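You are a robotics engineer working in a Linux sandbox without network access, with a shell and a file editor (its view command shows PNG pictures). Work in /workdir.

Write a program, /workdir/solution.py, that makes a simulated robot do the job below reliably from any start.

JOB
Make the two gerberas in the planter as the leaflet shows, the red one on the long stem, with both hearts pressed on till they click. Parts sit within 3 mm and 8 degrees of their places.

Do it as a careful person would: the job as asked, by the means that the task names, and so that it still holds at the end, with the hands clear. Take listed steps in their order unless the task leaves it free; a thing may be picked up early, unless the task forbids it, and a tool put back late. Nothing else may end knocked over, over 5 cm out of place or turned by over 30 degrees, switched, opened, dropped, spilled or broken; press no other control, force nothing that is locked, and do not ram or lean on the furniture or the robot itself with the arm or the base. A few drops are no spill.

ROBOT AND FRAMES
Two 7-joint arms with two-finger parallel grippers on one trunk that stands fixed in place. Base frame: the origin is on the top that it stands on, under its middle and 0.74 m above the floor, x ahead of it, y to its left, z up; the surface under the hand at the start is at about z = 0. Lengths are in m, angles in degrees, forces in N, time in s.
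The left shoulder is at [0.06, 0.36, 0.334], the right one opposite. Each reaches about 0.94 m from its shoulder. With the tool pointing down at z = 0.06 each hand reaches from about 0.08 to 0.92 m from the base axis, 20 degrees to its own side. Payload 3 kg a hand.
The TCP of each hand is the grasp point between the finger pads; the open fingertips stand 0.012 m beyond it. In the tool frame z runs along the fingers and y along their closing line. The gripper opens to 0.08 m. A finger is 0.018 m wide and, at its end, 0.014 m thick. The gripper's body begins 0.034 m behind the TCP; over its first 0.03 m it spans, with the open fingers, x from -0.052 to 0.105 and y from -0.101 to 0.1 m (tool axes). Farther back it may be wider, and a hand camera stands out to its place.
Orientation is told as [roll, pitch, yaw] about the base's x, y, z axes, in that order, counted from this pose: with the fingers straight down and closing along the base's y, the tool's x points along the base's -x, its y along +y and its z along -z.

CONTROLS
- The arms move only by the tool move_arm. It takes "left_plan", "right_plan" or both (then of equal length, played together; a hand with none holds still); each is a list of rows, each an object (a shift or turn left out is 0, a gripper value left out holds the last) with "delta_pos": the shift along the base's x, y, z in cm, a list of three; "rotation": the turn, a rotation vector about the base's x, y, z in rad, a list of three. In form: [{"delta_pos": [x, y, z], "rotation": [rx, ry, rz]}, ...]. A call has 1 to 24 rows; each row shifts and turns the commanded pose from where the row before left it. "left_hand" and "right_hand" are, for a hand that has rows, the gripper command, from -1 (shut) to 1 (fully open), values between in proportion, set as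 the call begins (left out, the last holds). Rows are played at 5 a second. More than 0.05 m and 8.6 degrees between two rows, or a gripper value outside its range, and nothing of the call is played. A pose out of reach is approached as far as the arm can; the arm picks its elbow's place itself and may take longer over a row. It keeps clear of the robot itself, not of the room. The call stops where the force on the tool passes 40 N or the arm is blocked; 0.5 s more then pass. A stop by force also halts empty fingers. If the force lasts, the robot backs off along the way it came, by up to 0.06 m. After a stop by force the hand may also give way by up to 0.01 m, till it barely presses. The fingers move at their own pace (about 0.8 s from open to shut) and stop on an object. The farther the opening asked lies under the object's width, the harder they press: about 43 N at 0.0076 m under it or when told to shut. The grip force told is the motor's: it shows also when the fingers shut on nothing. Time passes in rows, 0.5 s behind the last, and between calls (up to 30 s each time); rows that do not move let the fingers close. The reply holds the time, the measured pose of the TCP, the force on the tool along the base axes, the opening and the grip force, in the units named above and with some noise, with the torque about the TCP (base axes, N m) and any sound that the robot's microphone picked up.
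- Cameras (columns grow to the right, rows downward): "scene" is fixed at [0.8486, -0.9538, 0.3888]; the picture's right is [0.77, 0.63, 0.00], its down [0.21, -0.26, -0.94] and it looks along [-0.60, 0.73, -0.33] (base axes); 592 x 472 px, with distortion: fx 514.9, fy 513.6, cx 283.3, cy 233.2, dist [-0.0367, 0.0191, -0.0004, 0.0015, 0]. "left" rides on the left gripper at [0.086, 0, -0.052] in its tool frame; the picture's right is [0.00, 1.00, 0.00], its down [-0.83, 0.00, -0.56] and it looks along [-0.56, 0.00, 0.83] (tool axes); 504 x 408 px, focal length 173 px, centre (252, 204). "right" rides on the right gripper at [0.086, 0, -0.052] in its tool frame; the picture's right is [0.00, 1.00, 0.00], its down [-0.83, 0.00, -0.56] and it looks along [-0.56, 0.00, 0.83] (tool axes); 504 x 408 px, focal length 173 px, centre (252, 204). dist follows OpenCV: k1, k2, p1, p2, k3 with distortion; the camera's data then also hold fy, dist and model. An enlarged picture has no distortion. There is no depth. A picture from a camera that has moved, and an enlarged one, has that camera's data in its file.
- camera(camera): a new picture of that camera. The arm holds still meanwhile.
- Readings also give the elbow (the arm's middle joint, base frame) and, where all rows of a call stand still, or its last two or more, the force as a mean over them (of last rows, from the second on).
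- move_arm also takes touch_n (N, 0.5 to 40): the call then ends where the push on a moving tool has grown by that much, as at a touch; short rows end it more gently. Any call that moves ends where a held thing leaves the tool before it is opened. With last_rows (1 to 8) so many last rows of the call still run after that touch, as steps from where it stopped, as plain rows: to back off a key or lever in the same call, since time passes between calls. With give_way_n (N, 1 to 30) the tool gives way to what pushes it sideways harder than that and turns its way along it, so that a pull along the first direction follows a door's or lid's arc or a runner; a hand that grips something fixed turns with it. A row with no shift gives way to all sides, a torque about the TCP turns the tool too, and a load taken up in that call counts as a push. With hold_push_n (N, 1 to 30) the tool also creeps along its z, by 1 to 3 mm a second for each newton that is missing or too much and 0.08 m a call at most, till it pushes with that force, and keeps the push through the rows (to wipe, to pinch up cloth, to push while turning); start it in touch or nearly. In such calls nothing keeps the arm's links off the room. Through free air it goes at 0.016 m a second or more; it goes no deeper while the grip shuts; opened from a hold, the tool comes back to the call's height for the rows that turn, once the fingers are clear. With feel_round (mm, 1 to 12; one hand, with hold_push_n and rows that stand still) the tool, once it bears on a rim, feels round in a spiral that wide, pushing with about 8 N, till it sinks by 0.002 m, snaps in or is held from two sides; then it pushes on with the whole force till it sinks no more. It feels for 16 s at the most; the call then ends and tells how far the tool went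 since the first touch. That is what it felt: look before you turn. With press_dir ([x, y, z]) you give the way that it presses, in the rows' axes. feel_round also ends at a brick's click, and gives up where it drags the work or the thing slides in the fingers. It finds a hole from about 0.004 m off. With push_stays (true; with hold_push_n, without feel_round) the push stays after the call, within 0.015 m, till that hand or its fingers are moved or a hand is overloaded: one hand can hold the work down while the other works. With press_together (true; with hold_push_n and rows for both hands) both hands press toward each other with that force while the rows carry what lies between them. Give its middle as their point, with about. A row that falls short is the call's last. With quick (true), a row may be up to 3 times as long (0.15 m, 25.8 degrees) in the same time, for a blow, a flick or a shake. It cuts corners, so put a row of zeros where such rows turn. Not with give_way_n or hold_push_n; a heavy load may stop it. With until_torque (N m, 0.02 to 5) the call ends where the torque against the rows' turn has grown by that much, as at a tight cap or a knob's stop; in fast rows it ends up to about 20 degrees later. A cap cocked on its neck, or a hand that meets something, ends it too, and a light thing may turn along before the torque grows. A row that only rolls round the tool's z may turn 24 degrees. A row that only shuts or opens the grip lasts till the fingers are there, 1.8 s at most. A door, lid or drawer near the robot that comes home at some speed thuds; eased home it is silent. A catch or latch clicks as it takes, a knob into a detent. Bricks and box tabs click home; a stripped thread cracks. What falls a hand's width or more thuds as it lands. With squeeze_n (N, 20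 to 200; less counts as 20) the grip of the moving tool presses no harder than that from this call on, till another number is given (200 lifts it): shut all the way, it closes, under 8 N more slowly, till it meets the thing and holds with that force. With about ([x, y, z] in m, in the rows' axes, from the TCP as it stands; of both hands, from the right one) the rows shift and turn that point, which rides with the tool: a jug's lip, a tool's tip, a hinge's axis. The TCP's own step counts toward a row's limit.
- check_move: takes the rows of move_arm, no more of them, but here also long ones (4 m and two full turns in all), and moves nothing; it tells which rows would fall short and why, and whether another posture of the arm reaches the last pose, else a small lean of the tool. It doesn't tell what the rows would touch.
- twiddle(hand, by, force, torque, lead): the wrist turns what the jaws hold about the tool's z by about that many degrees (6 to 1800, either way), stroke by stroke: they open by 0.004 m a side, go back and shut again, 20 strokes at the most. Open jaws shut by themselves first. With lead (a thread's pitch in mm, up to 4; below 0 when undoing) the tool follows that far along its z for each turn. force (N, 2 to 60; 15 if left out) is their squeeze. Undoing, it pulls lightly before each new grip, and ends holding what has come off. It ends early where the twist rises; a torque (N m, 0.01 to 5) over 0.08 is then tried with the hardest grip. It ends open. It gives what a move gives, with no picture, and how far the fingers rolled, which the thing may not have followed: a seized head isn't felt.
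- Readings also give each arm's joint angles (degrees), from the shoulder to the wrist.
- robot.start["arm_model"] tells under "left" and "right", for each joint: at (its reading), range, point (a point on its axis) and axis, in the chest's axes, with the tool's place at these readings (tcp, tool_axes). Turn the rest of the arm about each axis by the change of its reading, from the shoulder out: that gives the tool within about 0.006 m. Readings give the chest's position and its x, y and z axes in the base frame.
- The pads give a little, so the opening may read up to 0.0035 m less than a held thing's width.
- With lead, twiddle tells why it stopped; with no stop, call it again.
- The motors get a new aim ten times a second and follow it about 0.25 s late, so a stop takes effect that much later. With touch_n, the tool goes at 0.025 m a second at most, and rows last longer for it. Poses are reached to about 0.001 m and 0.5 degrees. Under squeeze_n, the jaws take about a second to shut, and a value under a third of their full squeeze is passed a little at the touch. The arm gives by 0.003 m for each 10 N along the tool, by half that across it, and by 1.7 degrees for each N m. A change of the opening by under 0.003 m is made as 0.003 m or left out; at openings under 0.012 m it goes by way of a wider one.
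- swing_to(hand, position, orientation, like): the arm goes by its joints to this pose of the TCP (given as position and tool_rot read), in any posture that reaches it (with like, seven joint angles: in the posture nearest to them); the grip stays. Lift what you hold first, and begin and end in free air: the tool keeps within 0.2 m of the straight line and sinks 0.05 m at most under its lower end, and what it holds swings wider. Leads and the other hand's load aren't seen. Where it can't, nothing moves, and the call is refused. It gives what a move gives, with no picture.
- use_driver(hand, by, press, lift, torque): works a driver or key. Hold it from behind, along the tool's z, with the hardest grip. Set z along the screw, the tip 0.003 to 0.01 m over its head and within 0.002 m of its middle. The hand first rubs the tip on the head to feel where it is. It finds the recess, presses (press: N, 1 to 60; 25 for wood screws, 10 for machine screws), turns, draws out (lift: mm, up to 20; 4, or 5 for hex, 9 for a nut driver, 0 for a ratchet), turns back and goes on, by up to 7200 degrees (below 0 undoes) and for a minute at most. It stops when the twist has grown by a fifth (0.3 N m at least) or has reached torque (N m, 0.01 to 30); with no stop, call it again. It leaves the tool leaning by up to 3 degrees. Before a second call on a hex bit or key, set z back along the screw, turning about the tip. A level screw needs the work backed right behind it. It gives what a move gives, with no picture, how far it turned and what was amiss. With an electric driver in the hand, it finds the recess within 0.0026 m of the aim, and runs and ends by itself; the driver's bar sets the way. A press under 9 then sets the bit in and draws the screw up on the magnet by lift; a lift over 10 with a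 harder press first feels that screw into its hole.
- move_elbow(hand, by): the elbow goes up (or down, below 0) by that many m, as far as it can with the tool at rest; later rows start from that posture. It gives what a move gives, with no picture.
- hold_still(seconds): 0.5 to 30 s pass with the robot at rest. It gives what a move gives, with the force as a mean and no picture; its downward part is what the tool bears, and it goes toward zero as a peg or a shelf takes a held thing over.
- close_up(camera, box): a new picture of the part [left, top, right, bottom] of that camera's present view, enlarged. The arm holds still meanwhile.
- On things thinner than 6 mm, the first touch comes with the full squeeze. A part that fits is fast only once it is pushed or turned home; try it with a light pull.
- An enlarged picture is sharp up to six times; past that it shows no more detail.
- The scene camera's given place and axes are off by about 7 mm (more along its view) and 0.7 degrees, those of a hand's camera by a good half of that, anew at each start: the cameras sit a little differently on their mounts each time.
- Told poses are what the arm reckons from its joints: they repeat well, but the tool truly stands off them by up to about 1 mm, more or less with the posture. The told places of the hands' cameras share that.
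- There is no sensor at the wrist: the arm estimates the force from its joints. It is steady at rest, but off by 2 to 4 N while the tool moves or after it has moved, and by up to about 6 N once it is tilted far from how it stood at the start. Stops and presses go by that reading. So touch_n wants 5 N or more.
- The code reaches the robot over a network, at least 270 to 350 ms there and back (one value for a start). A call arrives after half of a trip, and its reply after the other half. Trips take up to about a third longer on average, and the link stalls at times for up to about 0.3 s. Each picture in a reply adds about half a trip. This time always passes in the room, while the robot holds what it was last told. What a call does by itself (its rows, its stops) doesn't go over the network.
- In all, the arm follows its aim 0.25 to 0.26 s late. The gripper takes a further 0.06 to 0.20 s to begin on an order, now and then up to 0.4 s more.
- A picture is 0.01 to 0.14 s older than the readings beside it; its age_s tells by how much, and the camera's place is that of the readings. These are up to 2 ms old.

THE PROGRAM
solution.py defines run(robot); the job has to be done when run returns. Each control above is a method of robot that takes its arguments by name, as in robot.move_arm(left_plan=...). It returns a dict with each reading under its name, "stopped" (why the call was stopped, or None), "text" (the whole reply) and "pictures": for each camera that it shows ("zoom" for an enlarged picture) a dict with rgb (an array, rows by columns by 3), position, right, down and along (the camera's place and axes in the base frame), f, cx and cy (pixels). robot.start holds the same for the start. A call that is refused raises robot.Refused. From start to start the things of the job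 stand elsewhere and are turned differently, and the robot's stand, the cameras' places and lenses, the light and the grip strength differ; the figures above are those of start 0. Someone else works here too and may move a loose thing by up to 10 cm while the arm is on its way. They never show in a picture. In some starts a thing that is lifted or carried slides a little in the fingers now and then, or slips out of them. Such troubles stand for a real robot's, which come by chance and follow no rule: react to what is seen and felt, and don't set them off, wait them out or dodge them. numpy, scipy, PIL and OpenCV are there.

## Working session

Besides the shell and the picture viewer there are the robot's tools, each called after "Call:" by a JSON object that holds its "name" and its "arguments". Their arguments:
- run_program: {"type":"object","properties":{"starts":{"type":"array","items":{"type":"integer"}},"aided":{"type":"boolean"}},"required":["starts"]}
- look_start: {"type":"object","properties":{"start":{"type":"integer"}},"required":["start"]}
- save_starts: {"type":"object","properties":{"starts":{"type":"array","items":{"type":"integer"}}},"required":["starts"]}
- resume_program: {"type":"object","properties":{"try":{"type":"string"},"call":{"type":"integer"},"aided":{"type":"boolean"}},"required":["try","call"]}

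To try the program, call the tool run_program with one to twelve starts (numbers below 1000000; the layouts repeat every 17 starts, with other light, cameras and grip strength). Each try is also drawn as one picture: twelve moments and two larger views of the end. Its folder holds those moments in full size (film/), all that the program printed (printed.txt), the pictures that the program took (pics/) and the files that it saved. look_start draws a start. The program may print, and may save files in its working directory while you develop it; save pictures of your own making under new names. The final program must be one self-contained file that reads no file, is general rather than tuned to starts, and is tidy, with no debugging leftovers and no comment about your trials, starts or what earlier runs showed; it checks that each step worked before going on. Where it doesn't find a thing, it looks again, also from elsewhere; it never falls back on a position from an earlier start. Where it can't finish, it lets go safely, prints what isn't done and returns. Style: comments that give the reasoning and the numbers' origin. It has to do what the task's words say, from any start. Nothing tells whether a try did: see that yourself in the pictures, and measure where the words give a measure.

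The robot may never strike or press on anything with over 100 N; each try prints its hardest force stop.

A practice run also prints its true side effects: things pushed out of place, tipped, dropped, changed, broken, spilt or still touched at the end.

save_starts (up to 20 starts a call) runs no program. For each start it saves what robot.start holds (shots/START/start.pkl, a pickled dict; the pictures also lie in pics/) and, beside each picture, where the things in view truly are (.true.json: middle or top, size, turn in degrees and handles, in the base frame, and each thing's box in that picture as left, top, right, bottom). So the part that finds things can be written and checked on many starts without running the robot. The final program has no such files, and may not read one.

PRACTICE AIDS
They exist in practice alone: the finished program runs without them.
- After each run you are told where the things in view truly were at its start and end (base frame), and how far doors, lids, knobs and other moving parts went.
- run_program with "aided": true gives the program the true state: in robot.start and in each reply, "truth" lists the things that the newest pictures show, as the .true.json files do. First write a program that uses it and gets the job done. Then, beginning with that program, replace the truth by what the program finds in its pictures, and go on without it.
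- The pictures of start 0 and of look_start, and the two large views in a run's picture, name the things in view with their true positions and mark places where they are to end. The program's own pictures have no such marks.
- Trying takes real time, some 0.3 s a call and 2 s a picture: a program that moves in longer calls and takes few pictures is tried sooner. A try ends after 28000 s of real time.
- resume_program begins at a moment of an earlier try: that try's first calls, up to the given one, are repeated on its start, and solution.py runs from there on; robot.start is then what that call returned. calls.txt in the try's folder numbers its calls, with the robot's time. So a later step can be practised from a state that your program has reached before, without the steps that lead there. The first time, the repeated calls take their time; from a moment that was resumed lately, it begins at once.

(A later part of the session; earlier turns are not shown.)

```bash
cd /workdir && cat src/c_fit.py src/d_hand.py
```

```text
# ---------------------------------------------------------------- measuring by outlines

class View:
    """A picture with its camera: the eye's place, and right, down and along as columns."""

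    def __init__(self, picture, eye, axes):
        self.rgb = np.asarray(picture["rgb"])
        self.eye, self.axes = eye, axes
        # The camera's data count from the picture's corner; here a pixel's middle is a whole number.
        self.f, self.middle = picture["f"], np.array([picture["cx"], picture["cy"]], float) - 0.5
        self.size = np.array(self.rgb.shape[1::-1])
        self.edge_maps = {}

    def pixels(self, points):
        local = (points - self.eye) @ self.axes
        return local[..., :2] / np.maximum(local[..., 2:], 1e-3) * self.f + self.middle

    def rays(self, pixels):
        flat = (np.asarray(pixels, float) - self.middle) / self.f
        return unit(np.concatenate([flat, np.ones_like(flat[..., :1])], -1) @ self.axes.T)

    def at_height(self, pixels, z):
        rays = self.rays(pixels)
        return self.eye + rays * ((z - self.eye[2]) / np.minimum(rays[..., 2:], -1e-3))

    def scale(self, point):
        """Pixels to the metre at a point."""
        return self.f / max((point - self.eye) @ self.axes[:, 2], 0.02)

    def edges(self, blur):
        """Edge direction as cosine and sine of twice its angle, weighted by how the edge stands out
        from its surroundings. Light, shade and which side is the brighter then don't matter."""
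        blur = round(max(blur, 1.0) * 2) / 2
        if blur not in self.edge_maps:
            image = cv2.GaussianBlur(np.log(self.rgb.astype(np.float32) + 20), (0, 0), blur)
            dx, dy = (cv2.Sobel(image, cv2.CV_32F, i, 1 - i) * (blur / 8) for i in (1, 0))
            xx, yy, xy = (dx * dx).sum(2), (dy * dy).sum(2), (dx * dy).sum(2)
            # Steps of under about 3 % are grain.
            usual = 0.5 * (xx + yy) + cv2.GaussianBlur(xx + yy, (0, 0), 2.5 * blur) + 0.012 ** 2
            self.edge_maps[blur] = np.dstack([xx - yy, 2 * xy]) / usual[..., None]
        return self.edge_maps[blur]


class Outline:
    """Edges of a round thing, with heights counted from a point on its axis.

    arcs: (radius, height, from, to, weight), in degrees from the side that faces the camera;
    sides: (radius, height, radius, height, weight), the two flanks between two circles;
    rough: how far the true edges stray from these; leaning: whether the thing may stand askew."""

    def __init__(self, arcs, sides=(), rough=0.00015, leaning=False):
        self.arcs, self.sides, self.rough, self.leaning = list(arcs), list(sides), rough, leaning

    def drawn(self, view, point, axis):
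        """Pixels along the edges, and their weighted normals in the form that View.edges has."""
        toward = view.eye - point
        toward = toward - axis * (toward @ axis)
        frame = np.array([unit(toward), np.cross(axis, unit(toward)), axis])
        points, tangents, weights = [], [], []
        for radius, height, first, last, weight in self.arcs:
            a = np.radians(np.arange(first + 5, last, 10))
            points.append(np.c_[radius * np.cos(a), radius * np.sin(a), height + 0 * a])
            tangents.append(np.c_[-np.sin(a), np.cos(a), 0 * a])
            weights.append(np.full(len(a), weight / len(a)))
        for r0, h0, r1, h1, weight in self.sides:
            # Flanks show only where the camera stands to the side of the thing.
            cos = min(max(r0, r1) / max(np.linalg.norm(toward), 1e-6), 1.0)
            for sin in (-np.sqrt(1 - cos * cos), np.sqrt(1 - cos * cos)):
                a, b = np.array([r0 * cos, r0 * sin, h0]), np.array([r1 * cos, r1 * sin, h1])
                points.append(np.linspace(a, b, 10))
                tangents.append(np.tile(unit(b - a), (10, 1)))
                weights.append(np.full(10, weight / 20 * (cos < 0.7)))
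        points, weights = point + np.concatenate(points) @ frame, np.concatenate(weights)
        pixels = view.pixels(points)
        tx, ty = unit(view.pixels(points + 1e-4 * np.concatenate(tangents) @ frame) - pixels).T
        return pixels, np.c_[ty * ty - tx * tx, -2 * tx * ty] * (weights / weights.sum())[:, None]

    def match(self, view, point, axis):
        """How well the picture bears the outline out there: about 0 for not at all, 1 for wholly."""
        pixels, normals = self.drawn(view, point, axis)
        edges = view.edges(self.rough * view.scale(point))
        return sum(map_coordinates(edges[..., k], pixels.T[::-1], order=1) @ normals[:, k] for k in (0, 1))

    def search(self, view, point, axis, reach):
        """The best match within reach across the line of sight: the ray to it, and how good it is."""
        pixels, normals = self.drawn(view, point, axis)
        scale = view.scale(point)
        n = int(min(reach * scale, 200)) + 2
        edges = np.pad(view.edges(max(self.rough, 0.0003) * scale), ((n, n), (n, n), (0, 0)))
        score = np.zeros((2 * n + 1, 2 * n + 1), np.float32)
        for (u, v), normal in zip(np.round(pixels).astype(int), normals.astype(np.float32)):
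            if 0 <= u < view.size[0] and 0 <= v < view.size[1]:
                score += edges[v:v + 2 * n + 1, u:u + 2 * n + 1] @ normal
        v, u = np.unravel_index(np.argmax(score), score.shape)
        return view.rays(view.pixels(point) + [u - n, v - n]), float(score[v, u])

    def polish(self, views, point, axis, shifts, leans=()):
        """The best match in all views near a pose, free along the given shifts and about the given
        axes of lean. Their lengths are the first steps, in m and rad."""
        shifts, leans = np.reshape(shifts, (-1, 3)), np.reshape(leans, (-1, 3))

        def pose(x):
            return point + x[:len(shifts)] @ shifts, unit(axis + np.cross(x[len(shifts):] @ leans, axis))

        def misfit(x):
            lean = x[len(shifts):]
            return 0.001 * lean @ lean - np.mean([self.match(view, *pose(x)) for view in views])

        n = len(shifts) + len(leans)
        best = minimize(misfit, np.zeros(n), method="Nelder-Mead",
                        options=dict(initial_simplex=np.vstack([np.zeros(n), np.eye(n)]), xatol=0.03, fatol=1e-3))
        return (*pose(best.x), -best.fun)

    def sight(self, view, point, axis, reach):
        """The ray to the thing's reference point, to a fraction of a pixel, and the match."""
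        ray, _ = self.search(view, point, axis, reach)
        point = view.eye + ray * ((point - view.eye) @ axis / (ray @ axis))
        point, _, match = self.polish([view], point, axis, 0.0002 * across(axis), 0.005 * across(axis) if self.leaning else ())
        return unit(point - view.eye), match


def meeting_point(eyes, rays, height, doubt):
    """The point nearest to some rays (each good to 0.2 mm), at a height known within the doubt."""
    rows = [np.eye(3) - np.outer(ray, ray) for ray in rays]
    a = np.vstack(rows + [UP * 0.0002 / doubt])
    b = np.concatenate([row @ eye for row, eye in zip(rows, eyes)] + [[height * 0.0002 / doubt]])
    point = np.linalg.lstsq(a, b, rcond=None)[0]
    return point, max(np.linalg.norm(row @ (point - eye)) for row, eye in zip(rows, eyes))


# Outlines, with radii and heights as fitted to enlarged pictures. Hub: 19 mm wide, a 6.4 mm hole and
# 0.5 mm chamfers. Heart: a fluted drum under a prickly dome. Socket: a brass funnel.
HUB_OUTLINE = Outline([(0.0095, -0.0005, -110, 110, 0.7), (0.009, 0, 0, 360, 0.7), (0.0032, -0.0005, 0, 360, 1),
                       (0.0037, 0, 110, 250, 0.2), (0.0095, -0.009, -70, 70, 0.2)])
HEART_OUTLINE = Outline([(0.014, -0.014, -90, 90, 1), (0.0133, -0.003, 100, 260, 0.6)],
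                        [(0.014, -0.013, 0.014, -0.007, 0.3)], rough=0.0007)
SOCKET_OUTLINE = Outline([(0.0079, -0.0003, 0, 360, 1), (0.0058, 0, 0, 360, 0.5), (0.0043, -0.0018, 0, 360, 1)])


def pin_outline(rings=0):
    """A stem's tip and pin, with its collar or the topmost of so many rings."""
    bare = PIN - rings * SEPAL.height
    below = (0.009 if rings else 0.0085, -bare, -140, 140, 1)
    return Outline([(0.0018, 0, 0, 360, 0.6), (0.003, -0.0018, 110, 250, 0.4), below],
                   [(0.003, 0.001 - bare, 0.003, -0.0018, 0.4 + 15 * bare)], leaning=True)


def stem_outline(kind):
    """A whole stem from its tip, with the shaft and the chamfered foot."""
    pin, foot = pin_outline(), -kind.height
    return Outline(pin.arcs + [(0.004, foot + 0.0017, -90, 90, 0.7), (0.0032, foot, -60, 60, 0.3)],
                   pin.sides + [(0.004, foot + 0.002, 0.004, foot + 0.03, 1), (0.004, foot + 0.03, 0.004, -0.06, 0.7)])


def outline_of(kind):
    return pin_outline() if kind in STEMS else HEART_OUTLINE if kind is HEART else HUB_OUTLINE


# ---------------------------------------------------------------- one arm, hand and camera

CAMERA = np.array([0.086, 0, -0.052])                       # in the tool's axes, as drawn
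CAMERA_AXES = np.array([[0, 1, 0], [-0.8267, 0, -0.5626], [-0.5626, 0, 0.8267]]).T


class Trouble(Exception):
    """A step did not work out; what was begun has to be taken up anew."""


class Lost(Trouble):
    """A thing is not where it was last seen."""


class Hand:
    """Commands to one arm. The readings are shared with the other hand."""

    def __init__(self, robot, name, readings):
        self.robot, self.name, self.readings = robot, name, readings
        self.arm = Arm(name, robot.start)
        self.lens = robot.start["pictures"][name]
        self.other = None
        self.mount = np.zeros(6)        # how the camera sits off its drawn place: shift and turn, in its axes
        self.calibrated = False
        self.held = None                # the part in the fingers, in the tool's axes
        self.bias = 0                   # what to add to where its outline seems to be
        self.strain = np.zeros(3)       # how far the arm's aim lies beyond the tool, which bears on something
        self.sounds = ""
        self.shunned = []               # postures in which the present step has gone wrong

    @property
    def tcp(self):
        return np.array(self.readings[self.name + "_position"])

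    @property
    def axes(self):
        return Rotation.from_euler("xyz", self.readings[self.name + "_tool_rot"], degrees=True).as_matrix() @ TOOL_DOWN

    @property
    def q(self):
        return np.radians(self.readings[self.name + "_joint angles"]) * self.arm.sign

    @property
    def opening(self):
        return self.readings[self.name + "_width"]

    @property
    def force(self):
        return np.array(self.readings[self.name + "_wrist_force"])

    def load(self):
        return self.held.balls() if self.held else ()

    def carried(self, part=None):
        """The held part, or another that is given in the tool's axes, in the base frame."""
        part = part or self.held
        return Part(part.kind, self.tcp + self.axes @ part.point, self.axes @ part.axis)

    def call(self, control, **arguments):
        try:
            reply = getattr(self.robot, control)(**arguments)
        except self.robot.Refused as refusal:
            raise Trouble(f"{control} was refused: {refusal}") from None
        self.readings.update((key, reply[key]) for key in reply.keys() & self.readings.keys())
        self.sounds += str(reply.get("heard", ""))
        return reply

    def rows(self, shift, spin=np.zeros(3), step=0.03):
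        n = int(np.clip(np.ceil(max(np.linalg.norm(shift) / step, np.linalg.norm(spin) / 0.1)), 1, 24))
        return {self.name + "_plan": [{"delta_pos": (100 * shift / n).tolist(), "rotation": (spin / n).tolist()}] * n}

    def push(self, shift, force):
        """Move slowly against something, until the push has grown by the force. Tells whether the tool bears on it."""
        aim = self.tcp + self.strain + shift
        stopped = self.call("move_arm", touch_n=force, **self.rows(shift, step=0.002))["stopped"]
        self.strain = np.zeros(3) if stopped else aim - self.tcp
        return bool(stopped) or self.strain[2] < -0.0012

    def go(self, tcp, axes=None, wary=False):
        """Move straight through free air; a wary move ends at a touch."""
        for _ in range(2):
            spin = np.zeros(3) if axes is None else Rotation.from_matrix(axes @ self.axes.T).as_rotvec()
            rows, self.strain = self.rows(tcp - self.tcp - self.strain, spin), np.zeros(3)
            stopped = self.call("move_arm", **rows, **(dict(touch_n=10) if wary else {}))["stopped"]
            if stopped:
                break
            if np.linalg.norm(tcp - self.tcp) < 0.003:
                return
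        raise Trouble(f"the {self.name} hand did not get there: {stopped or 'out of reach'}")

    def rise(self, height):
        self.go(self.tcp + height * UP)

    def settle(self, place, spot=np.zeros(3)):
        """Bring a spot that rides with the tool within 0.7 mm of a place; the joints don't move by much less."""
        for _ in range(4):
            miss = place - self.tcp - self.axes @ spot
            if np.linalg.norm(miss) < 0.0007:
                return
            self.go(self.tcp + miss)

    def can_go(self, tcp):
        """Whether the robot's own guard against meeting itself lets the hand go straight there."""
        return not any("fall short" in key for key in self.call("check_move", **self.rows(tcp - self.tcp)))

    def swing(self, goal):
        """Move the joints straight to a posture, in legs short enough for swing_to's own limits."""
        self.strain = np.zeros(3)
        legs = int(np.ceil((abs(goal - self.q) / [0.8, 0.7, 0.9, 0.9, 1.2, 1.0, 2.2]).max()))
        for q in np.linspace(self.q, goal, legs + 1)[1:]:
            tcp, axes = self.arm.frames(q)[6]
            try:
                reply = self.call(
                    "swing_to", hand=self.name, position=tcp.tolist(), like=np.degrees(q * self.arm.sign).tolist(),
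                    orientation=Rotation.from_matrix(axes @ TOOL_DOWN).as_euler("xyz", degrees=True).tolist())
            except Trouble:
                reply = self.trace(q)
            if reply["stopped"] or np.linalg.norm(tcp - self.tcp) > 0.01:
                raise Trouble(f"the {self.name} arm's swing was stopped: {reply['stopped']}")

    def trace(self, goal):
        """The same way in rows, which may pass nearer to the other arm than swing_to does."""
        tcp, axes = self.arm.frames(np.linspace(self.q, goal, 25))[6]
        spins = Rotation.from_matrix(axes[1:] @ np.swapaxes(axes[:-1], 1, 2)).as_rotvec()
        plan = {self.name + "_plan": [{"delta_pos": (100 * shift).tolist(), "rotation": spin.tolist()}
                                      for shift, spin in zip(np.diff(tcp, axis=0), spins)]}
        if any("fall short" in key for key in self.call("check_move", **plan)):
            raise Trouble(f"the {self.name} arm would meet the robot itself")
        return self.call("move_arm", **plan)

    def grip(self, opening):
        self.call("move_arm", **{self.name + "_plan": [{}], self.name + "_hand": opening / 0.04 - 1})

    def holds(self, kind):
        """The pads give, so the opening reads up to 3.5 mm under the width."""
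        return -0.0036 < self.opening - kind.width < 0.003

    def check_held(self):
        if self.held and not self.holds(self.held.kind):
            kind, self.held = self.held.kind, None
            raise Lost(f"the {kind.name} has slipped out of the fingers")

    def seated(self, eye, axes):
        """The camera's true place and axes, from those that it has as drawn."""
        return eye + axes @ self.mount[:3], axes @ Rotation.from_rotvec(self.mount[3:]).as_matrix()

    def seen_through(self, picture):
        """A picture that this camera has just taken."""
        axes = np.column_stack([picture["right"], picture["down"], picture["along"]])
        return View(picture, *self.seated(self.tcp + axes @ (CAMERA @ CAMERA_AXES), axes))

    def look(self):
        return self.seen_through(self.call("camera", camera=self.name)["pictures"][self.name])

    def look_closely(self, places):
        """The whole picture at four times the size, with the detail filled in where these places are."""
        whole = self.look()
        width, height = whole.size
        rgb = cv2.resize(whole.rgb, None, fx=4, fy=4, interpolation=cv2.INTER_CUBIC)
        tiles, counts = np.unique(np.floor(whole.pixels(places) / whole.size * 4).astype(int), axis=0, return_counts=True)
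        for (i, j), count in zip(tiles, counts):
            if 0 <= i < 4 and 0 <= j < 4 and count > 0.01 * len(places):
                box = (np.array([i, j, i + 1, j + 1]) * np.tile(whole.size, 2) / 4).tolist()
                tile = self.call("close_up", camera=self.name, box=box)["pictures"]["zoom"]["rgb"]
                area = rgb[j * height:(j + 1) * height, i * width:(i + 1) * width]
                # Each picture has its own exposure.
                gain = np.median(area, (0, 1)) / np.maximum(np.median(tile, (0, 1)), 1)
                area[:] = np.clip(cv2.resize(np.asarray(tile), (width, height)) * gain, 0, 255)
        cx, cy = 4 * (whole.middle + 0.5)
        return View(dict(rgb=rgb, f=4 * whole.f, cx=cx, cy=cy), whole.eye, whole.axes)

    def look_at(self, points, margin):
        """An enlarged picture that holds these points with a margin round them."""
        right, down, along = (self.axes @ CAMERA_AXES).T
        whole = self.seen_through(dict(self.lens, right=right, down=down, along=along))
        points = np.reshape(points, (-1, 3))
        pixels, margin = whole.pixels(points), margin * max(map(whole.scale, points))
        # Six times is the most that shows more detail.
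        half = whole.size * np.clip(((np.ptp(pixels, axis=0) / 2 + margin) / whole.size).max(), 1 / 12, 1 / 2)
        middle = np.clip((pixels.min(0) + pixels.max(0)) / 2, half, whole.size - half)
        box = np.r_[middle - half, middle + half].tolist()
        return self.seen_through(self.call("close_up", camera=self.name, box=box)["pictures"]["zoom"])

    def seen(self, expected, whole=True):
        """A part between the fingers as the camera shows it, both in the tool's axes.
        It is taken to be as high as expected, but for a whole stem, which shows its own height and lean."""
        part = self.carried(expected)
        outline = outline_of(part.kind)
        views = [self.look_at([part.point, part.point - 0.06 * part.axis], 0.015) if part.kind in STEMS
                 else self.look_at(part.point, part.kind.width + 0.003)]
        ray, match = outline.sight(views[0], part.point, part.axis, 0.006)
        eye, axis = views[0].eye, part.axis
        point = eye + ray * ((part.point - eye) @ axis / (ray @ axis))
        if whole and part.kind in STEMS:
            views.append(self.look_at(part.foot(), 0.03))
            point, axis, match = stem_outline(part.kind).polish(views, point, axis, 0.0003 * np.eye(3), 0.003 * across(axis))
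        if match < 0.3:
            raise Lost(f"the {part.kind.name} is not between the fingers as it should be")
        return Part(part.kind, (point - self.tcp) @ self.axes, axis @ self.axes)
```

```bash
cd /workdir && cat src/e_find.py; cat build.py dev_truth.py dev_log.py dev_run.py mm.py
```

```text
# ---------------------------------------------------------------- finding things from high above

CELL = 0.002
GRID = np.moveaxis(np.mgrid[-0.2:0.95:CELL, -0.9:0.9:CELL, 0:1], 0, -1)[:, :, 0]      # all the table within reach
FELT = np.array([0.194, 0.054])             # the planter's green top, inside its frame
SOCKET_PITCH, HOLE_PITCH = 0.119, 0.1       # of the planter and of the block


def features(view):
    """Rays to a picture's SIFT features, and their descriptors."""
    grey = cv2.cvtColor(view.rgb, cv2.COLOR_RGB2GRAY)
    size = 1000 / view.size[0]
    grey = cv2.resize(grey, None, fx=size, fy=size, interpolation=cv2.INTER_AREA if size < 1 else cv2.INTER_CUBIC)
    spots, descriptors = cv2.SIFT_create(3000).detectAndCompute(grey, None)
    return view.rays((np.reshape([spot.pt for spot in spots], (-1, 2)) + 0.5) / size - 0.5), descriptors


def stereo(one, two):
    """The places of features that two views share."""
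    (a, ours), (b, theirs), base = features(one), features(two), two.eye - one.eye
    if min(len(a), len(b)) < 2:
        return np.zeros((0, 3))
    # Partners lie in one plane with both eyes, up to the cameras' errors of about 1.5 degrees.
    possible = (abs(unit(np.cross(a, base)) @ b.T) < 0.025).astype(np.uint8)
    pairs = [best[0] for best in cv2.BFMatcher().knnMatch(ours, theirs, 2, mask=possible)
             if len(best) == 2 and best[0].distance < 0.7 * best[1].distance]
    a, b = a[[pair.queryIdx for pair in pairs]], b[[pair.trainIdx for pair in pairs]]
    cos = dot(a, b)
    depth = (a @ base - cos * (b @ base)) / np.maximum(1 - cos * cos, 1e-6)
    return (one.eye + a * depth[:, None])[(depth > 0) & (cos < 0.996)]


def find_leaflet(pairs):
    """The leaflet, from pairs of views: most features lie on its print, in a plane of known lean."""
    points = np.vstack([stereo(*pair) for pair in pairs])
    points = points[(points[:, 2] > 0.015) & (points[:, 2] < LEAFLET_HEIGHT + 0.01) & (apart(points, 0) < 1.2)]
    if len(points) < 40:
        return None
    setback = points[:, 2] * np.tan(LEAFLET_LEAN)

    def off(x):
        return points @ heading(x[0]) - setback - x[1]

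    guess = max(((yaw, offset) for yaw in np.radians(np.arange(-120, 121, 3)) for offset in np.arange(0.1, 1, 0.008)),
                key=lambda x: (abs(off(x)) < 0.008).sum())
    yaw, offset = least_squares(off, guess, loss="cauchy", f_scale=0.004).x
    back = heading(yaw)
    along = points[abs(off((yaw, offset))) < 0.012] @ np.cross(UP, back)
    along = max((along[abs(along - middle) < LEAFLET_WIDTH / 2] for middle in along), key=len, default=along)
    if len(along) < 40:
        return None
    first, last = np.percentile(along, [1, 99])
    # Where the print hasn't all been seen, the rest of it may lie to either side.
    half = LEAFLET_WIDTH - 0.01 - (last - first) / 2
    return back * offset + np.cross(UP, back) * (first + last) / 2, back, half


def work_area(room, points):
    """Whether table places lie within the arms' reach and before the strip along the wall."""
    middle, back, _ = room.leaflet
    return ((points - middle) @ back < STORE_FRONT + 0.02) & (apart(points, 0) < 0.92)


class Chart:
    """A view with its colours counted from the table's own, which takes out the light's cast."""

    def __init__(self, view, room):
        self.view = view
        self.free = work_area(room, GRID)
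        # The leaflet has flowers and hearts printed on it.
        middle, back, half = room.leaflet
        slope = LEAFLET_HEIGHT * (UP + back * np.tan(LEAFLET_LEAN))
        self.cover(np.array([middle + up * slope + side * half * np.cross(UP, back) for up in (0.02, 1) for side in (-1, 1)]))
        table = self.sample(GRID[::5, ::5])[(self.free & (GRID[..., 0] > 0.1) & (apart(GRID, 0) < 0.6))[::5, ::5]]
        table = table[table.any(1)]
        self.white = np.median(np.log(table + 10.0), axis=0) if len(table) else np.full(3, np.log(200.0))

    def sample(self, points):
        pixels = self.view.pixels(points).astype(np.float32)
        return cv2.remap(self.view.rgb, pixels[..., 0], pixels[..., 1], cv2.INTER_LINEAR)

    def shows(self, colour, points):
        """Where a two-dimensional array of places has a colour. The limits lie midway between the
        things' logarithms of red over green, green over blue and brightness (given in brackets)."""
        r, g, b = np.moveaxis(np.log(self.sample(points) + 10.0) - self.white, -1, 0)
        warm, yellow, bright = r - g, g - b, np.maximum(r, g)
        tests = {"red": [warm > 0.55],                                                          # (1.0, -0.1, 0)
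                 "yellow": [yellow > 0.7, warm > -0.05, warm < 0.55, bright > -0.4],            # (0.2, 1.1, 0.1)
                 "green": [warm < -0.12, yellow > 0.03],                                        # (-0.3, 0.3, -0.5)
                 "brown": [warm > 0.05, warm < 0.55, yellow > 0, bright < -0.35],               # (0.2, 0.2, -0.7)
                 "wood": [warm > 0.1, warm < 0.4, yellow > 0.08, yellow < 0.4, bright > -0.6],  # (0.2, 0.2, -0.15)
                 "table": [abs(warm) < 0.1, abs(yellow) < 0.15, bright > -0.45]}
        return np.logical_and.reduce(tests[colour])

    def cover(self, corners):
        """Leave out what lies behind a convex thing with these corners."""
        flat = self.view.at_height(self.view.pixels(corners), 0.005)
        cells = np.clip((flat - GRID[0, 0])[:, 1::-1] / CELL, -9999, 9999).round().astype(np.int32)
        self.free = cv2.fillConvexPoly(self.free.astype(np.uint8), cv2.convexHull(cells), 0) > 0

    def cover_box(self, box, size):
        corners = np.array([(x, y, z) for x in (-0.5, 0.5) for y in (-0.5, 0.5) for z in (-1, 0)])
        self.cover(box[0] + corners * (size + [0.008, 0.008, 0]) @ turn(2, box[1]).T)

    def cover_part(self, part):
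        rim = np.array([heading(a) for a in np.arange(12) * np.pi / 6]) * (part.kind.radius + 0.004)
        self.cover(np.vstack([part.point + rim, part.foot() + rim]))

    def mask(self, colour, height):
        """Where the plane at a height shows a colour, but for what is covered."""
        points = GRID + height * UP
        eye = self.view.eye
        behind = ((eye + (points - eye) * (eye[2] - 0.005) / (eye[2] - height) - GRID[0, 0]) / CELL).astype(np.float32)
        free = cv2.remap(self.free.astype(np.uint8), behind[..., 1], behind[..., 0], cv2.INTER_NEAREST)
        return self.shows(colour, points) * free.astype(np.float32)

    def discs(self, kind, height):
        """(score, place) for the blobs of a kind's size and colour, with none of that colour round them."""
        radius = np.hypot(*np.mgrid[-30:31, -30:31]) * CELL - kind.radius
        score = contrast(self.mask(kind.colour, height), radius < -0.002, (radius > 0.003) & (radius < 0.012))
        # A sepal ring's leaves fill two thirds of their circle.
        score /= 0.65 if kind is SEPAL else 1
        found = []
        while score.max() > 0.6:
            place = GRID.reshape(-1, 3)[score.argmax()]
            # Things on the floor beyond the table's edge have no table round them.
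            round_it = place + (kind.radius + 0.015) * np.array([[heading(a) for a in np.arange(24) * np.pi / 12]])
            if height > 0.05 or self.shows("table", round_it).mean() > 0.4:
                found.append((score.max(), place))
            score[apart(GRID, place) < kind.radius + 0.01] = 0
        return found

    def oblong(self, colour, height, size):
        """Score, middle and yaw of the best rectangle of a colour."""
        mask, best = self.mask(colour, height), (0, GRID[0, 0], 0)
        offsets = np.moveaxis(np.mgrid[-56:57, -56:57], 0, -1) * CELL
        for step, count in ((10, 9), (1.5, 4)):
            for yaw in best[2] + np.radians(step) * np.arange(-count, count + 1):
                over = (abs(offsets @ turn(2, yaw)[:2, :2]) - size / 2).max(-1)
                score = contrast(mask, over < 0, (over > 0.002) & (over < 0.012))
                best = max(best, (score.max(), GRID.reshape(-1, 3)[score.argmax()], yaw), key=lambda option: option[0])
        return best

    def stem(self, kind, feet):
        """For stems standing at these places: how green their length is, and how bare beyond their ends."""
        def green(heights):
            return self.shows("green", feet[:, None] + heights[:, None] * UP).mean(1)

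        beyond = np.r_[np.linspace(0, 0.018, 6), kind.height + np.linspace(0.012, 0.035, 8)]
        return green(np.linspace(BLOCK[2] + 0.005, kind.height, 30)) - 0.5 * green(beyond)


def contrast(mask, inside, outside):
    return cv2.filter2D(mask, -1, inside / inside.sum() - outside / outside.sum(), borderType=cv2.BORDER_CONSTANT)


def find_box(charts, colour, height, size):
    """Middle and yaw of a box from the views that show it about as well as the best one, or None."""
    found = sorted((chart.oblong(colour, height, size) for chart in charts), key=lambda option: -option[0])
    score, middle, yaw = found[0]
    found = [option for option in found if option[0] > score - 0.1 and apart(option[1], middle) < 0.025]
    if score < 0.5:
        return None
    return np.mean([option[1] for option in found], axis=0), np.angle(sum(np.exp(2j * option[2]) for option in found)) / 2


def find_stems(charts, block, kinds):
    """Stems of these kinds in the block's two holes, as far as they show."""
    near = np.mgrid[-0.014:0.0141:0.001, -0.014:0.0141:0.001, 0:1].reshape(3, -1).T
    found = {}
    for side in (-1, 1):
        feet = level(block[0]) + side * HOLE_PITCH / 2 * heading(block[1]) + near
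        for kind in kinds:
            # Each view may be off by a few millimetres, so each finds its own best place.
            scores = [chart.stem(kind, feet) - 8 * apart(near, 0) for chart in charts]
            weights = np.array([max(score.max(), 0.01) ** 4 for score in scores])
            foot = np.average([feet[score.argmax()] for score in scores], axis=0, weights=weights)
            found[side, kind] = np.mean([score.max() for score in scores]), Part(kind, foot + kind.height * UP)
    options = [[found[key] for key in zip(sides, kinds)] for sides in ((-1, 1), (1, -1))]
    return [part for score, part in max(options, key=lambda option: sum(score for score, _ in option)) if score > 0.3]


def find_discs(charts, kind, count, foot=0.0):
    """The best so many rings or hearts of a kind that lie at a height."""
    widest = foot + (0.007 if kind is HEART else 0.003)
    sightings = sorted((disc for chart in charts for disc in chart.discs(kind, widest)), key=lambda disc: -disc[0])
    parts = []
    while sightings and len(parts) < count:
        score, place = sightings[0]
        same = [p for s, p in sightings if s > score - 0.1 and apart(p, place) < 0.025]
        parts.append(Part(kind, np.mean(same, axis=0) + (foot + kind.height) * UP))
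        sightings = [(s, p) for s, p in sightings if apart(p, place) > 0.025]
    return parts
import sys,glob
extra=sys.argv[1:]
src=''.join(open(f).read() for f in sorted(glob.glob('/workdir/src/*.py')))
open('/workdir/solution.py','w').write(src+''.join(open(f).read() for f in extra))

# ---- development only: the room from the true state
NAMES={'short green stem':SHORT_STEM,'long green stem':LONG_STEM,'green sepal ring':SEPAL,'large yellow petal ring':LARGE_YELLOW,'large red petal ring':LARGE_RED,'small yellow petal ring':SMALL_YELLOW,'small red petal ring':SMALL_RED,'brown flower heart':HEART}
def room_from_truth(job,T,first=True):
    room=job.room
    for t in T:
        c=np.array(t['centre']); yaw=np.radians(t['yaw'])
        if t['name']=='leaflet':
            back=heading(yaw+np.pi/2); back*=np.sign(back@c)
            room.leaflet=(level(c)-back*0.0965,back,0.215)
        elif t['name']=='stick planter':
            if room.planter is None or apart(room.planter[0],c)>0.004:
                room.planter=(level(c)+UP*.052,yaw)
                s=[room.planter[0]+k*0.0595*heading(yaw) for k in(-1,1)]
                job.sockets=sorted(s,key=lambda p:p[1])
        elif t['name']=='stem block': room.block=(level(c)+UP*.03,yaw)
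        elif t['name'] in NAMES:
            k=NAMES[t['name']]; p=level(c)+UP*k.height
            if t['foot_top_z'][0]>0.01 or t['tilt']>10: continue
            old=[o for o in job.loose(k) if apart(o.point,p)<0.12]
            if old and (not first or min(apart(o.point,p) for o in old)<.01): min(old,key=lambda o:apart(o.point,p)).point=p
            elif not any(h.held and h.held.kind is k and apart(h.tcp,p)<0.02 for h in job.hands): room.parts.append(Part(k,p))
    if first:
        m,b,_=room.leaflet; pts=[p.point for p in room.parts]+[m+k*.21*np.cross(UP,b) for k in(-1,1)]+[h.arm.shoulder for h in job.hands]
        job.table=cv2.convexHull(np.array(pts,np.float32)[:,:2].copy())

# ---- development only: a log of the calls
import pickle,time
class Logged:
    def __init__(self,robot):
        self.robot=robot; self.start=robot.start; self.Refused=robot.Refused; self.n=0; self.pics=0; self.truth=robot.start.get('truth'); self.file=open('log.txt','w'); self.t0=time.time()
    def __getattr__(self,name):
        def call(**k):
            import sys
            who=[]; f=sys._getframe(2)
            while f and len(who)<3:
                if f.f_code.co_name not in('call','run','<lambda>','<module>','_run_code','_run_module_code','run_path','_run_module_as_main'): who.append(f.f_code.co_name)
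                f=f.f_back
            try: r=getattr(self.robot,name)(**k)
            except self.Refused as e:
                print('REFUSED',name,e,k.get('hand'),np.round(k.get('position',0),3),np.round(k.get('like',0)),file=self.file,flush=True); raise
            self.n+=1
            if r.get('truth') is not None and r.get('pictures'): self.truth=r['truth']
            n=k.get('hand') or k.get('camera') or ('left' if 'left_plan' in k else 'right')
            line=f"{self.n} {time.time()-self.t0:.0f}s {name} {n} {'<'.join(who)}"
            if name in('camera','close_up'): self.pics+=1; line+=f' #{self.pics}'
            if n+'_position' in r:
                line+=f" t={r['clock']} {r[n+'_position']} {r[n+'_tool_rot']} F{r[n+'_wrist_force']} w={r[n+'_width']} q={np.round(r[n+'_joint angles']).astype(int).tolist()}".replace(', ',',')
                if 'like' in k: line+=' dq=%.1f'%abs(np.array(k['like'])-r[n+'_joint angles']).max()
            extra={a:b for a,b in r.items() if a not in self.start and 'mean' not in a and a not in('truth','pictures','taken','every row is in reach') and 'allow a turn' not in a and 'times' not in a}
            print(line,r.get('stopped') or '',extra or '',file=self.file,flush=True)
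            return r
        return call

import sys
def note(*a): print(*a,file=LOG[0].file,flush=True)
LOG=[]
_print=print
def print(*a,**k):
    _print(*a,**k)
    if 'file' not in k: _print('>>>',*a,file=LOG[0].file,flush=True)
_sight=Outline.sight
def sight(self,view,point,axis,reach):
    ray,m=_sight(self,view,point,axis,reach); d=point-view.eye; off=ray*(d@axis/(ray@axis))-d
    LOG[0].cases.append(dict(pic=LOG[0].pics,eye=view.eye,axes=view.axes,f=view.f,middle=view.middle,point=point,axis=axis,reach=reach,who=sys._getframe(1).f_code.co_name,match=m,outline=(self.arcs,self.sides,self.rough,self.leaning)))
    note('   sight %.2f'%m,(off*1000).round(1)); return ray,m
Outline.sight=sight
_read=Bench.read
def read(self,views):
    r=_read(self,views); note('READ',r,[(p.kind.name[:9],*p.point[:2].round(3).tolist()) for p in self.loose()],self.room.planter,self.room.block,self.room.leaflet); return r
Bench.read=read
_pick=Job.pick
def pick(self,part,g): note('PICK',part.kind.name,part.point.round(3),g.hand.name,'worth %.3f'%g.worth,g[2:]); return _pick(self,part,g)
Job.pick=pick
_seen=Hand.seen
def seen(self,e,whole=True):
    try: p=_seen(self,e,whole); note('   seen',(p.point*1000).round(1),np.degrees(p.axis[:2]).round(1)); return p
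    finally:
        for t in self.robot.truth or []:
            if NAMES.get(t['name']) is e.kind and np.linalg.norm(t['centre']-self.tcp)<.09: note('   true middle in tool',((t['centre']-self.tcp)@self.axes*1000).round(1),'tilt',t['tilt'])
Hand.seen=seen
def run(robot):
    LOG.append(Logged(robot)); LOG[0].cases=[]; job=Job(LOG[0])
    try: job.work()
    except Trouble as t: print('GAVE UP',t)
    finally: pickle.dump(LOG[0].cases,open('cases.pkl','wb'))
    for h in job.hands: note(h.name,'mount',(h.mount[:3]*1000).round(1),np.degrees(h.mount[3:]).round(2))
# mm.py RUN k1 k2 ... : the program's k-th pictures (the # numbers of log.txt)
import sys,cv2,glob,numpy as np
run=sys.argv[1]; ims=[]; F=sorted([f for f in glob.glob(f'{run}/pics/*.png') if '/000_' not in f],key=lambda f:int(f.split('/')[-1].split('_')[0]))
for n in sys.argv[2:]:
    im=cv2.resize(cv2.imread(F[int(n)-1]),(504,408)); cv2.putText(im,n,(4,18),0,.6,(255,0,0),2); ims.append(im)
c=min(len(ims),4)
while len(ims)%c: ims.append(ims[0]*0)
cv2.imwrite('m1.png',np.vstack([np.hstack(ims[i:i+c]) for i in range(0,len(ims),c)]))
```

```bash
cd /workdir && sed -n 1,290p src/f_job.py
```

```text
# ---------------------------------------------------------------- routes

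Route = namedtuple("Route", "pitch places aside scene")
Grasp = namedtuple("Grasp", "worth hand pitch shift direct")

PLACING_PITCHES = (0, 0.25, 0.5)            # a lowered camera would see the held part too flat
FETCHING_PITCHES = PLACING_PITCHES + (-0.18, -0.35, 0.68, 0.85)


def camera_side(axes):
    return unit(level(axes[..., 0]))


def pick_route(part, pitch, shift=0.0):
    """First look, way in and grip; and a second look from where the camera is nearly above the part.

    With a shift along the closing line, the hand keeps off something and one finger sweeps the part in."""
    grip = as_gripped(part.kind, pitch)
    grip.point[1] = shift
    camera = np.linalg.norm(np.cross(CAMERA - grip.point, grip.axis))

    def places(axes):
        away = UP if part.kind in STEMS else -axes[..., 2]
        return [part.point - axes @ grip.point + distance * away for distance in (0.1, 0.06, 0.03, 0)]

    def aside(axes):
        return places(axes)[-1] + 0.04 * UP - (camera - 0.025) * camera_side(axes)

    # The part may lie close to others without harm, as it only rises from among them.
    load = [(x, y, z, radius - 0.02) for x, y, z, radius in grip.balls() if part.kind not in STEMS]
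    opening = min(part.kind.width + 0.014 + 2 * abs(shift), 0.08)
    return Route(pitch, places, aside, dict(load=load, skip=[part], opening=opening))


def place_route(held, mouth, depth, skip):
    """First look, way down and seat for a held part whose foot goes in at the mouth; and a second look."""
    camera = CAMERA - held.foot()
    above, beside = camera @ held.axis, np.linalg.norm(np.cross(camera, held.axis))

    def past_the_part(axes, height, least):
        back = ((held.kind.radius + 0.012) * (height + above) - beside * height) / above
        return mouth - axes @ held.foot() + height * UP - max(back, least) * camera_side(axes)

    def places(axes):
        first = past_the_part(axes, 0.04 if held.kind in STEMS else 0.09, 0)
        return [first] + [mouth - axes @ held.foot() + height * UP for height in (0.06, 0.01, -depth)]

    def aside(axes):
        return past_the_part(axes, 0.02, beside - 0.025)

    scene = dict(load=held.balls(), skip=skip, opening=held.kind.width + 0.012)
    return Route(np.arctan2(held.axis[0], -held.axis[2]), places, aside, scene)


def ways(room, hand, route):
    """The postures for a route, without those in which this step has gone wrong already."""
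    return [way for way in postures(room, hand, route.pitch, route.places, route.aside, **route.scene)
            if not any(abs(way.q[-1] - q).max() < 0.25 for q in hand.shunned)]


def ease(room, hand, route):
    """The gap with which a hand can follow a route; beyond 2 cm it makes no difference."""
    return min(max([way.gap for way in ways(room, hand, route)], default=-1), 0.02)


# ---------------------------------------------------------------- the two arms at the table

class Bench:
    """Getting about, and knowing where things are."""

    def __init__(self, robot):
        readings = {key: value for key, value in robot.start.items() if key.startswith(("left_", "right_"))}
        left, right = self.hands = [Hand(robot, name, readings) for name in ("left", "right")]
        left.other, right.other = right, left
        self.room = Room()
        self.flowers = ([], [])     # the parts fitted, from the stem up: yellow flower, red flower
        self.sockets = None
        self.table = None           # an outline within which there surely is table
        self.resting = set()

    def loose(self, kind=None):
        fitted = self.flowers[0] + self.flowers[1]
        return [part for part in self.room.parts if part not in fitted and kind in (None, part.kind)]

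    def wanted(self, kind):
        """How many parts of a kind must be lying about."""
        used = self.flowers[0] + self.flowers[1] + [hand.held for hand in self.hands if hand.held]
        return sum(step.count(kind) for step in STEPS) - sum(part.kind is kind for part in used)

    def follow(self, hand, goals):
        """Swing to the first of some postures to which there is a free way."""
        for goal in goals:
            way = joint_path(self.room, hand, goal, load=hand.load())
            if way is not None:
                self.resting.discard(hand)
                for station in way:
                    hand.swing(station)
                return True
        return False

    def withdraw(self, hand):
        """Leave the other arm room to turn."""
        if hand not in self.resting and in_its_sweep(hand, hand.q):
            q = high_stations(hand.arm, [hand.q[6]])
            q = q[~in_its_sweep(hand, q) & (gaps(self.room, hand, q, load=hand.load(), other_q=hand.other.q) > AMPLE)]
            self.follow(hand, q[np.argsort(np.linalg.norm(q - hand.q, axis=1))][:3])

    def rest(self, hand, keep_clear):
        """Have an arm wait where it leaves the other one these postures."""
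        best = max([gap for _, gap in rest_postures(self.room, hand, keep_clear)[:1]], default=0)
        if hand not in self.resting or arms_apart(hand, hand.q, keep_clear).min() < min(best, 0.045) - 0.005:
            self.withdraw(hand.other)
            if self.follow(hand, [q for q, _ in rest_postures(self.room, hand, keep_clear)[:4]]):
                self.resting.add(hand)
        return hand in self.resting

    def travel(self, hand, q):
        """Bring a hand to the first of some postures, with the other arm out of the way of them all."""
        for _ in range(2):
            if self.rest(hand.other, q) and self.follow(hand, q[:1]):
                return
            self.rest(hand, hand.other.q[None])
        raise Trouble(f"no free way for the {hand.name} arm")

    def approach(self, hand, route):
        """Go to a route's first place in the best posture. Returns the tool's axes."""
        for _ in range(6):
            way = next(iter(ways(self.room, hand, route)), None)
            if way is None:
                break
            try:
                self.travel(hand, way.q)
                if hand.can_go(route.places(way.axes)[-1]):
                    return way.axes
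            except Trouble as trouble:
                print(trouble)
            hand.check_held()
            hand.shunned.append(way.q[-1])
        raise Trouble(f"the {hand.name} hand has no room there")

    # ------------------------------------------------------------ looking round

    def survey(self):
        """Find the leaflet, which tells where the wall is; then all the rest; then set the cameras up."""
        views = {hand: [hand.seen_through(hand.lens)] for hand in self.hands}
        pairs = []
        for spin, lift in ((0, 0.1), (1.0, 0.08), (-2.0, -0.08)):
            for hand in self.hands:
                if spin:
                    hand.go(hand.tcp, turn(2, spin) @ hand.axes, wary=True)
                    views[hand].append(hand.look())
                hand.go(hand.tcp + lift * (UP + 0.5 * unit(level(hand.arm.shoulder - hand.tcp))))
                views[hand].append(hand.look())
                pairs.append(views[hand][-2:])
            self.room.leaflet = find_leaflet(pairs)
            if self.room.leaflet:
                break
        else:
            raise Trouble("the leaflet was not found")
        # Until the things are found, keep above the tallest of them.
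        self.room.floor = LONG_STEM.height + 0.02
        overviews = self.take_stock()
        self.room.floor = 0.0
        for hand in self.hands:
            try:
                self.calibrate(hand)
            except Trouble as trouble:
                print(trouble)
                return self.take_stock()
            for view in views[hand] + [view for seer, view in overviews if seer is hand]:
                view.eye, view.axes = hand.seated(view.eye, view.axes)
        # The same pictures now place everything to about 2 mm.
        self.room.leaflet = find_leaflet(pairs + [(views[hand][-1], view) for hand, view in overviews]) or self.room.leaflet
        self.sockets = None
        self.read([view for _, view in overviews])

    def take_stock(self):
        """Look down from high above, from more and more places until nothing is missing."""
        places, overviews = GRID[::10, ::10].reshape(-1, 3), []
        places = places[work_area(self.room, places) & (places[:, 0] > 0) & (abs(places[:, 1]) < 0.65)]
        for inward in (0.7, 0.1, 1.3):
            for hand in self.hands:
                self.withdraw(hand)
            free = [hand for hand in self.hands if not hand.held]
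            for hand in free:
                goals = [held_high(-np.sign(hand.arm.shoulder[1]) * (inward + more)) for more in (0, 0.2, -0.2, 0.5, -0.5)]
                if self.follow(hand, [q for q in goals if gaps(self.room, hand, q, other_q=hand.other.q) > AMPLE]):
                    self.resting.add(hand)
            overviews += [(hand, hand.look_closely(places)) for hand in free if hand in self.resting]
            if overviews and self.read([view for _, view in overviews]):
                break
        if self.sockets is None:
            raise Trouble("the planter was not found")
        return overviews

    def read(self, views):
        """Take the places of all things from some views. Tells whether all were found."""
        room, charts = self.room, [Chart(view, self.room) for view in views]
        if not self.find_planter(charts):
            return False
        room.parts = self.flowers[0] + self.flowers[1]
        for chart in charts:
            chart.cover_box(room.planter, PLANTER)
            for part in room.parts:
                chart.cover_part(part)
        block = find_box(charts, "wood", 0.02, BLOCK[:2])
        if block:
            room.block = (block[0] + BLOCK[2] * UP, block[1])
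            room.parts += find_stems(charts, room.block, [kind for kind in STEMS if self.wanted(kind)])
            for chart in charts:
                chart.cover_box(room.block, BLOCK)
        # Large rings come before small ones, for which a half hidden one could be taken.
        kinds = [kind for step in STEPS for kind in step]
        for kind in dict.fromkeys(kinds[2:]):
            for chart in charts:
                for part in self.loose():
                    chart.cover_part(part)
            room.parts += find_discs(charts, kind, self.wanted(kind))
        middle, back, half = room.leaflet
        corners = ([part.point for part in room.parts] + [hand.arm.shoulder for hand in self.hands]
                   + [middle + side * half * np.cross(UP, back) for side in (-1, 1)])
        self.table = cv2.convexHull(np.float32(corners + ([] if self.table is None else self.table_corners))[:, :2].copy())
        self.table_corners = [(x, y, 0) for x, y in self.table[:, 0]]
        return bool(block) and all(len(self.loose(kind)) == self.wanted(kind) for kind in kinds)

    def find_planter(self, charts):
        """Place the sockets and the flowers in them: by the felt, or by the large rings once these hide it."""
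        heads = [(flower[2], find_discs(charts, flower[2].kind, 1, flower[2].foot()[2]))
                 for flower in self.flowers if len(flower) > 2]
        if heads:
            shifts = [level(found[0].point - ring.point) for ring, found in heads if found]
            if not shifts:
                return False
            sockets = [self.sockets[0] + shifts[0], self.sockets[1] + shifts[-1]]
        else:
            box = find_box(charts, "green", PLANTER[2], FELT)
            if box is None:
                return False
            # The planter is the same from both sides; seen from the robot, the red flower is to be on the left.
            to_red = np.cross(UP, box[0]) if self.sockets is None else self.sockets[1] - self.sockets[0]
            half = SOCKET_PITCH / 2 * heading(box[1]) * np.sign(heading(box[1]) @ to_red)
            sockets = [box[0] + side * half + PLANTER[2] * UP for side in (-1, 1)]
        # What has been measured from close by is better than this, unless the planter has moved.
        if self.sockets is None or apart(np.array(sockets), self.sockets).max() > 0.008:
            for socket, flower in zip(sockets, self.flowers):
                for part in flower:
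                    part.point = level(socket) + part.point[2] * UP
            x, y, _ = sockets[1] - sockets[0]
            self.sockets, self.room.planter = sockets, (np.mean(sockets, axis=0), np.arctan2(y, x))
        return True

    def calibrate(self, hand):
        """Find how the camera sits on the hand (off by some 4 mm and 0.4 degrees), from views of a hub.

        Turning the wrist shows the shift; views from several places with the same turn show the tilt."""
        def stations(ring, lift):
            return lambda axes: [ring.point + axes @ np.array(offset) + lift * UP for offset in (
                (0, 0, -0.23), (0.05, 0.06, -0.15), (0, 0, -0.07), (-0.07, 0, -0.07), (-0.04, -0.06, -0.15))]

        # Any hub will do that faces up: on the table, or else on a flower.
        rings = [part for part in self.room.parts if part.kind not in STEMS + (HEART,)
                 and not any(part in flower[:-1] for flower in self.flowers)]
        options = [(way.worth - 0.15 * lift - 0.05 * (ring not in self.loose()), way, ring, lift)
                   for ring in rings for lift in (0, 0.05, 0.11)
                   for way in ways(self.room, hand, Route(0, stations(ring, lift), None, dict(opening=0.08)))[:1]]
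        if not options:
            raise Trouble(f"no ring for setting up the {hand.name} camera")
        _, way, ring, lift = max(options, key=lambda option: option[0])
        hand.shunned.append(way.q[-1])
        rolls = np.tile(way.q[0], (24, 1))
        rolls[:, 6] = np.linspace(hand.arm.low[6] + 0.1, hand.arm.high[6] - 0.1, 24)
        rolls = rolls[gaps(self.room, hand, rolls, opening=0.08) > 0.02]
        rolls = [rolls[np.argmax(np.cos(rolls[:, 6] - way.q[0, 6] - by))] for by in (2.1, -2.1) if len(rolls)]
        sightings = []
        for k, q in enumerate(rolls + list(way.q)):
            if k <= len(rolls):
                self.travel(hand, np.vstack([q, way.q]))
            else:
                hand.go(hand.arm.frames(q)[6][0])
            view = hand.look_at(ring.point, 0.04)
            ray, match = HUB_OUTLINE.sight(view, ring.point, UP, 0.025)
            if match < 0.4:
                raise Lost(f"the {ring.kind.name} is not where it was")
            sightings.append((view.eye, view.axes, ray @ view.axes))

        def misses(x):
            seat = Rotation.from_rotvec(x[3:6]).as_matrix()
            return np.ravel([np.cross(axes @ seat @ ray, x[6:] - eye - axes @ x[:3]) for eye, axes, ray in sightings])
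```

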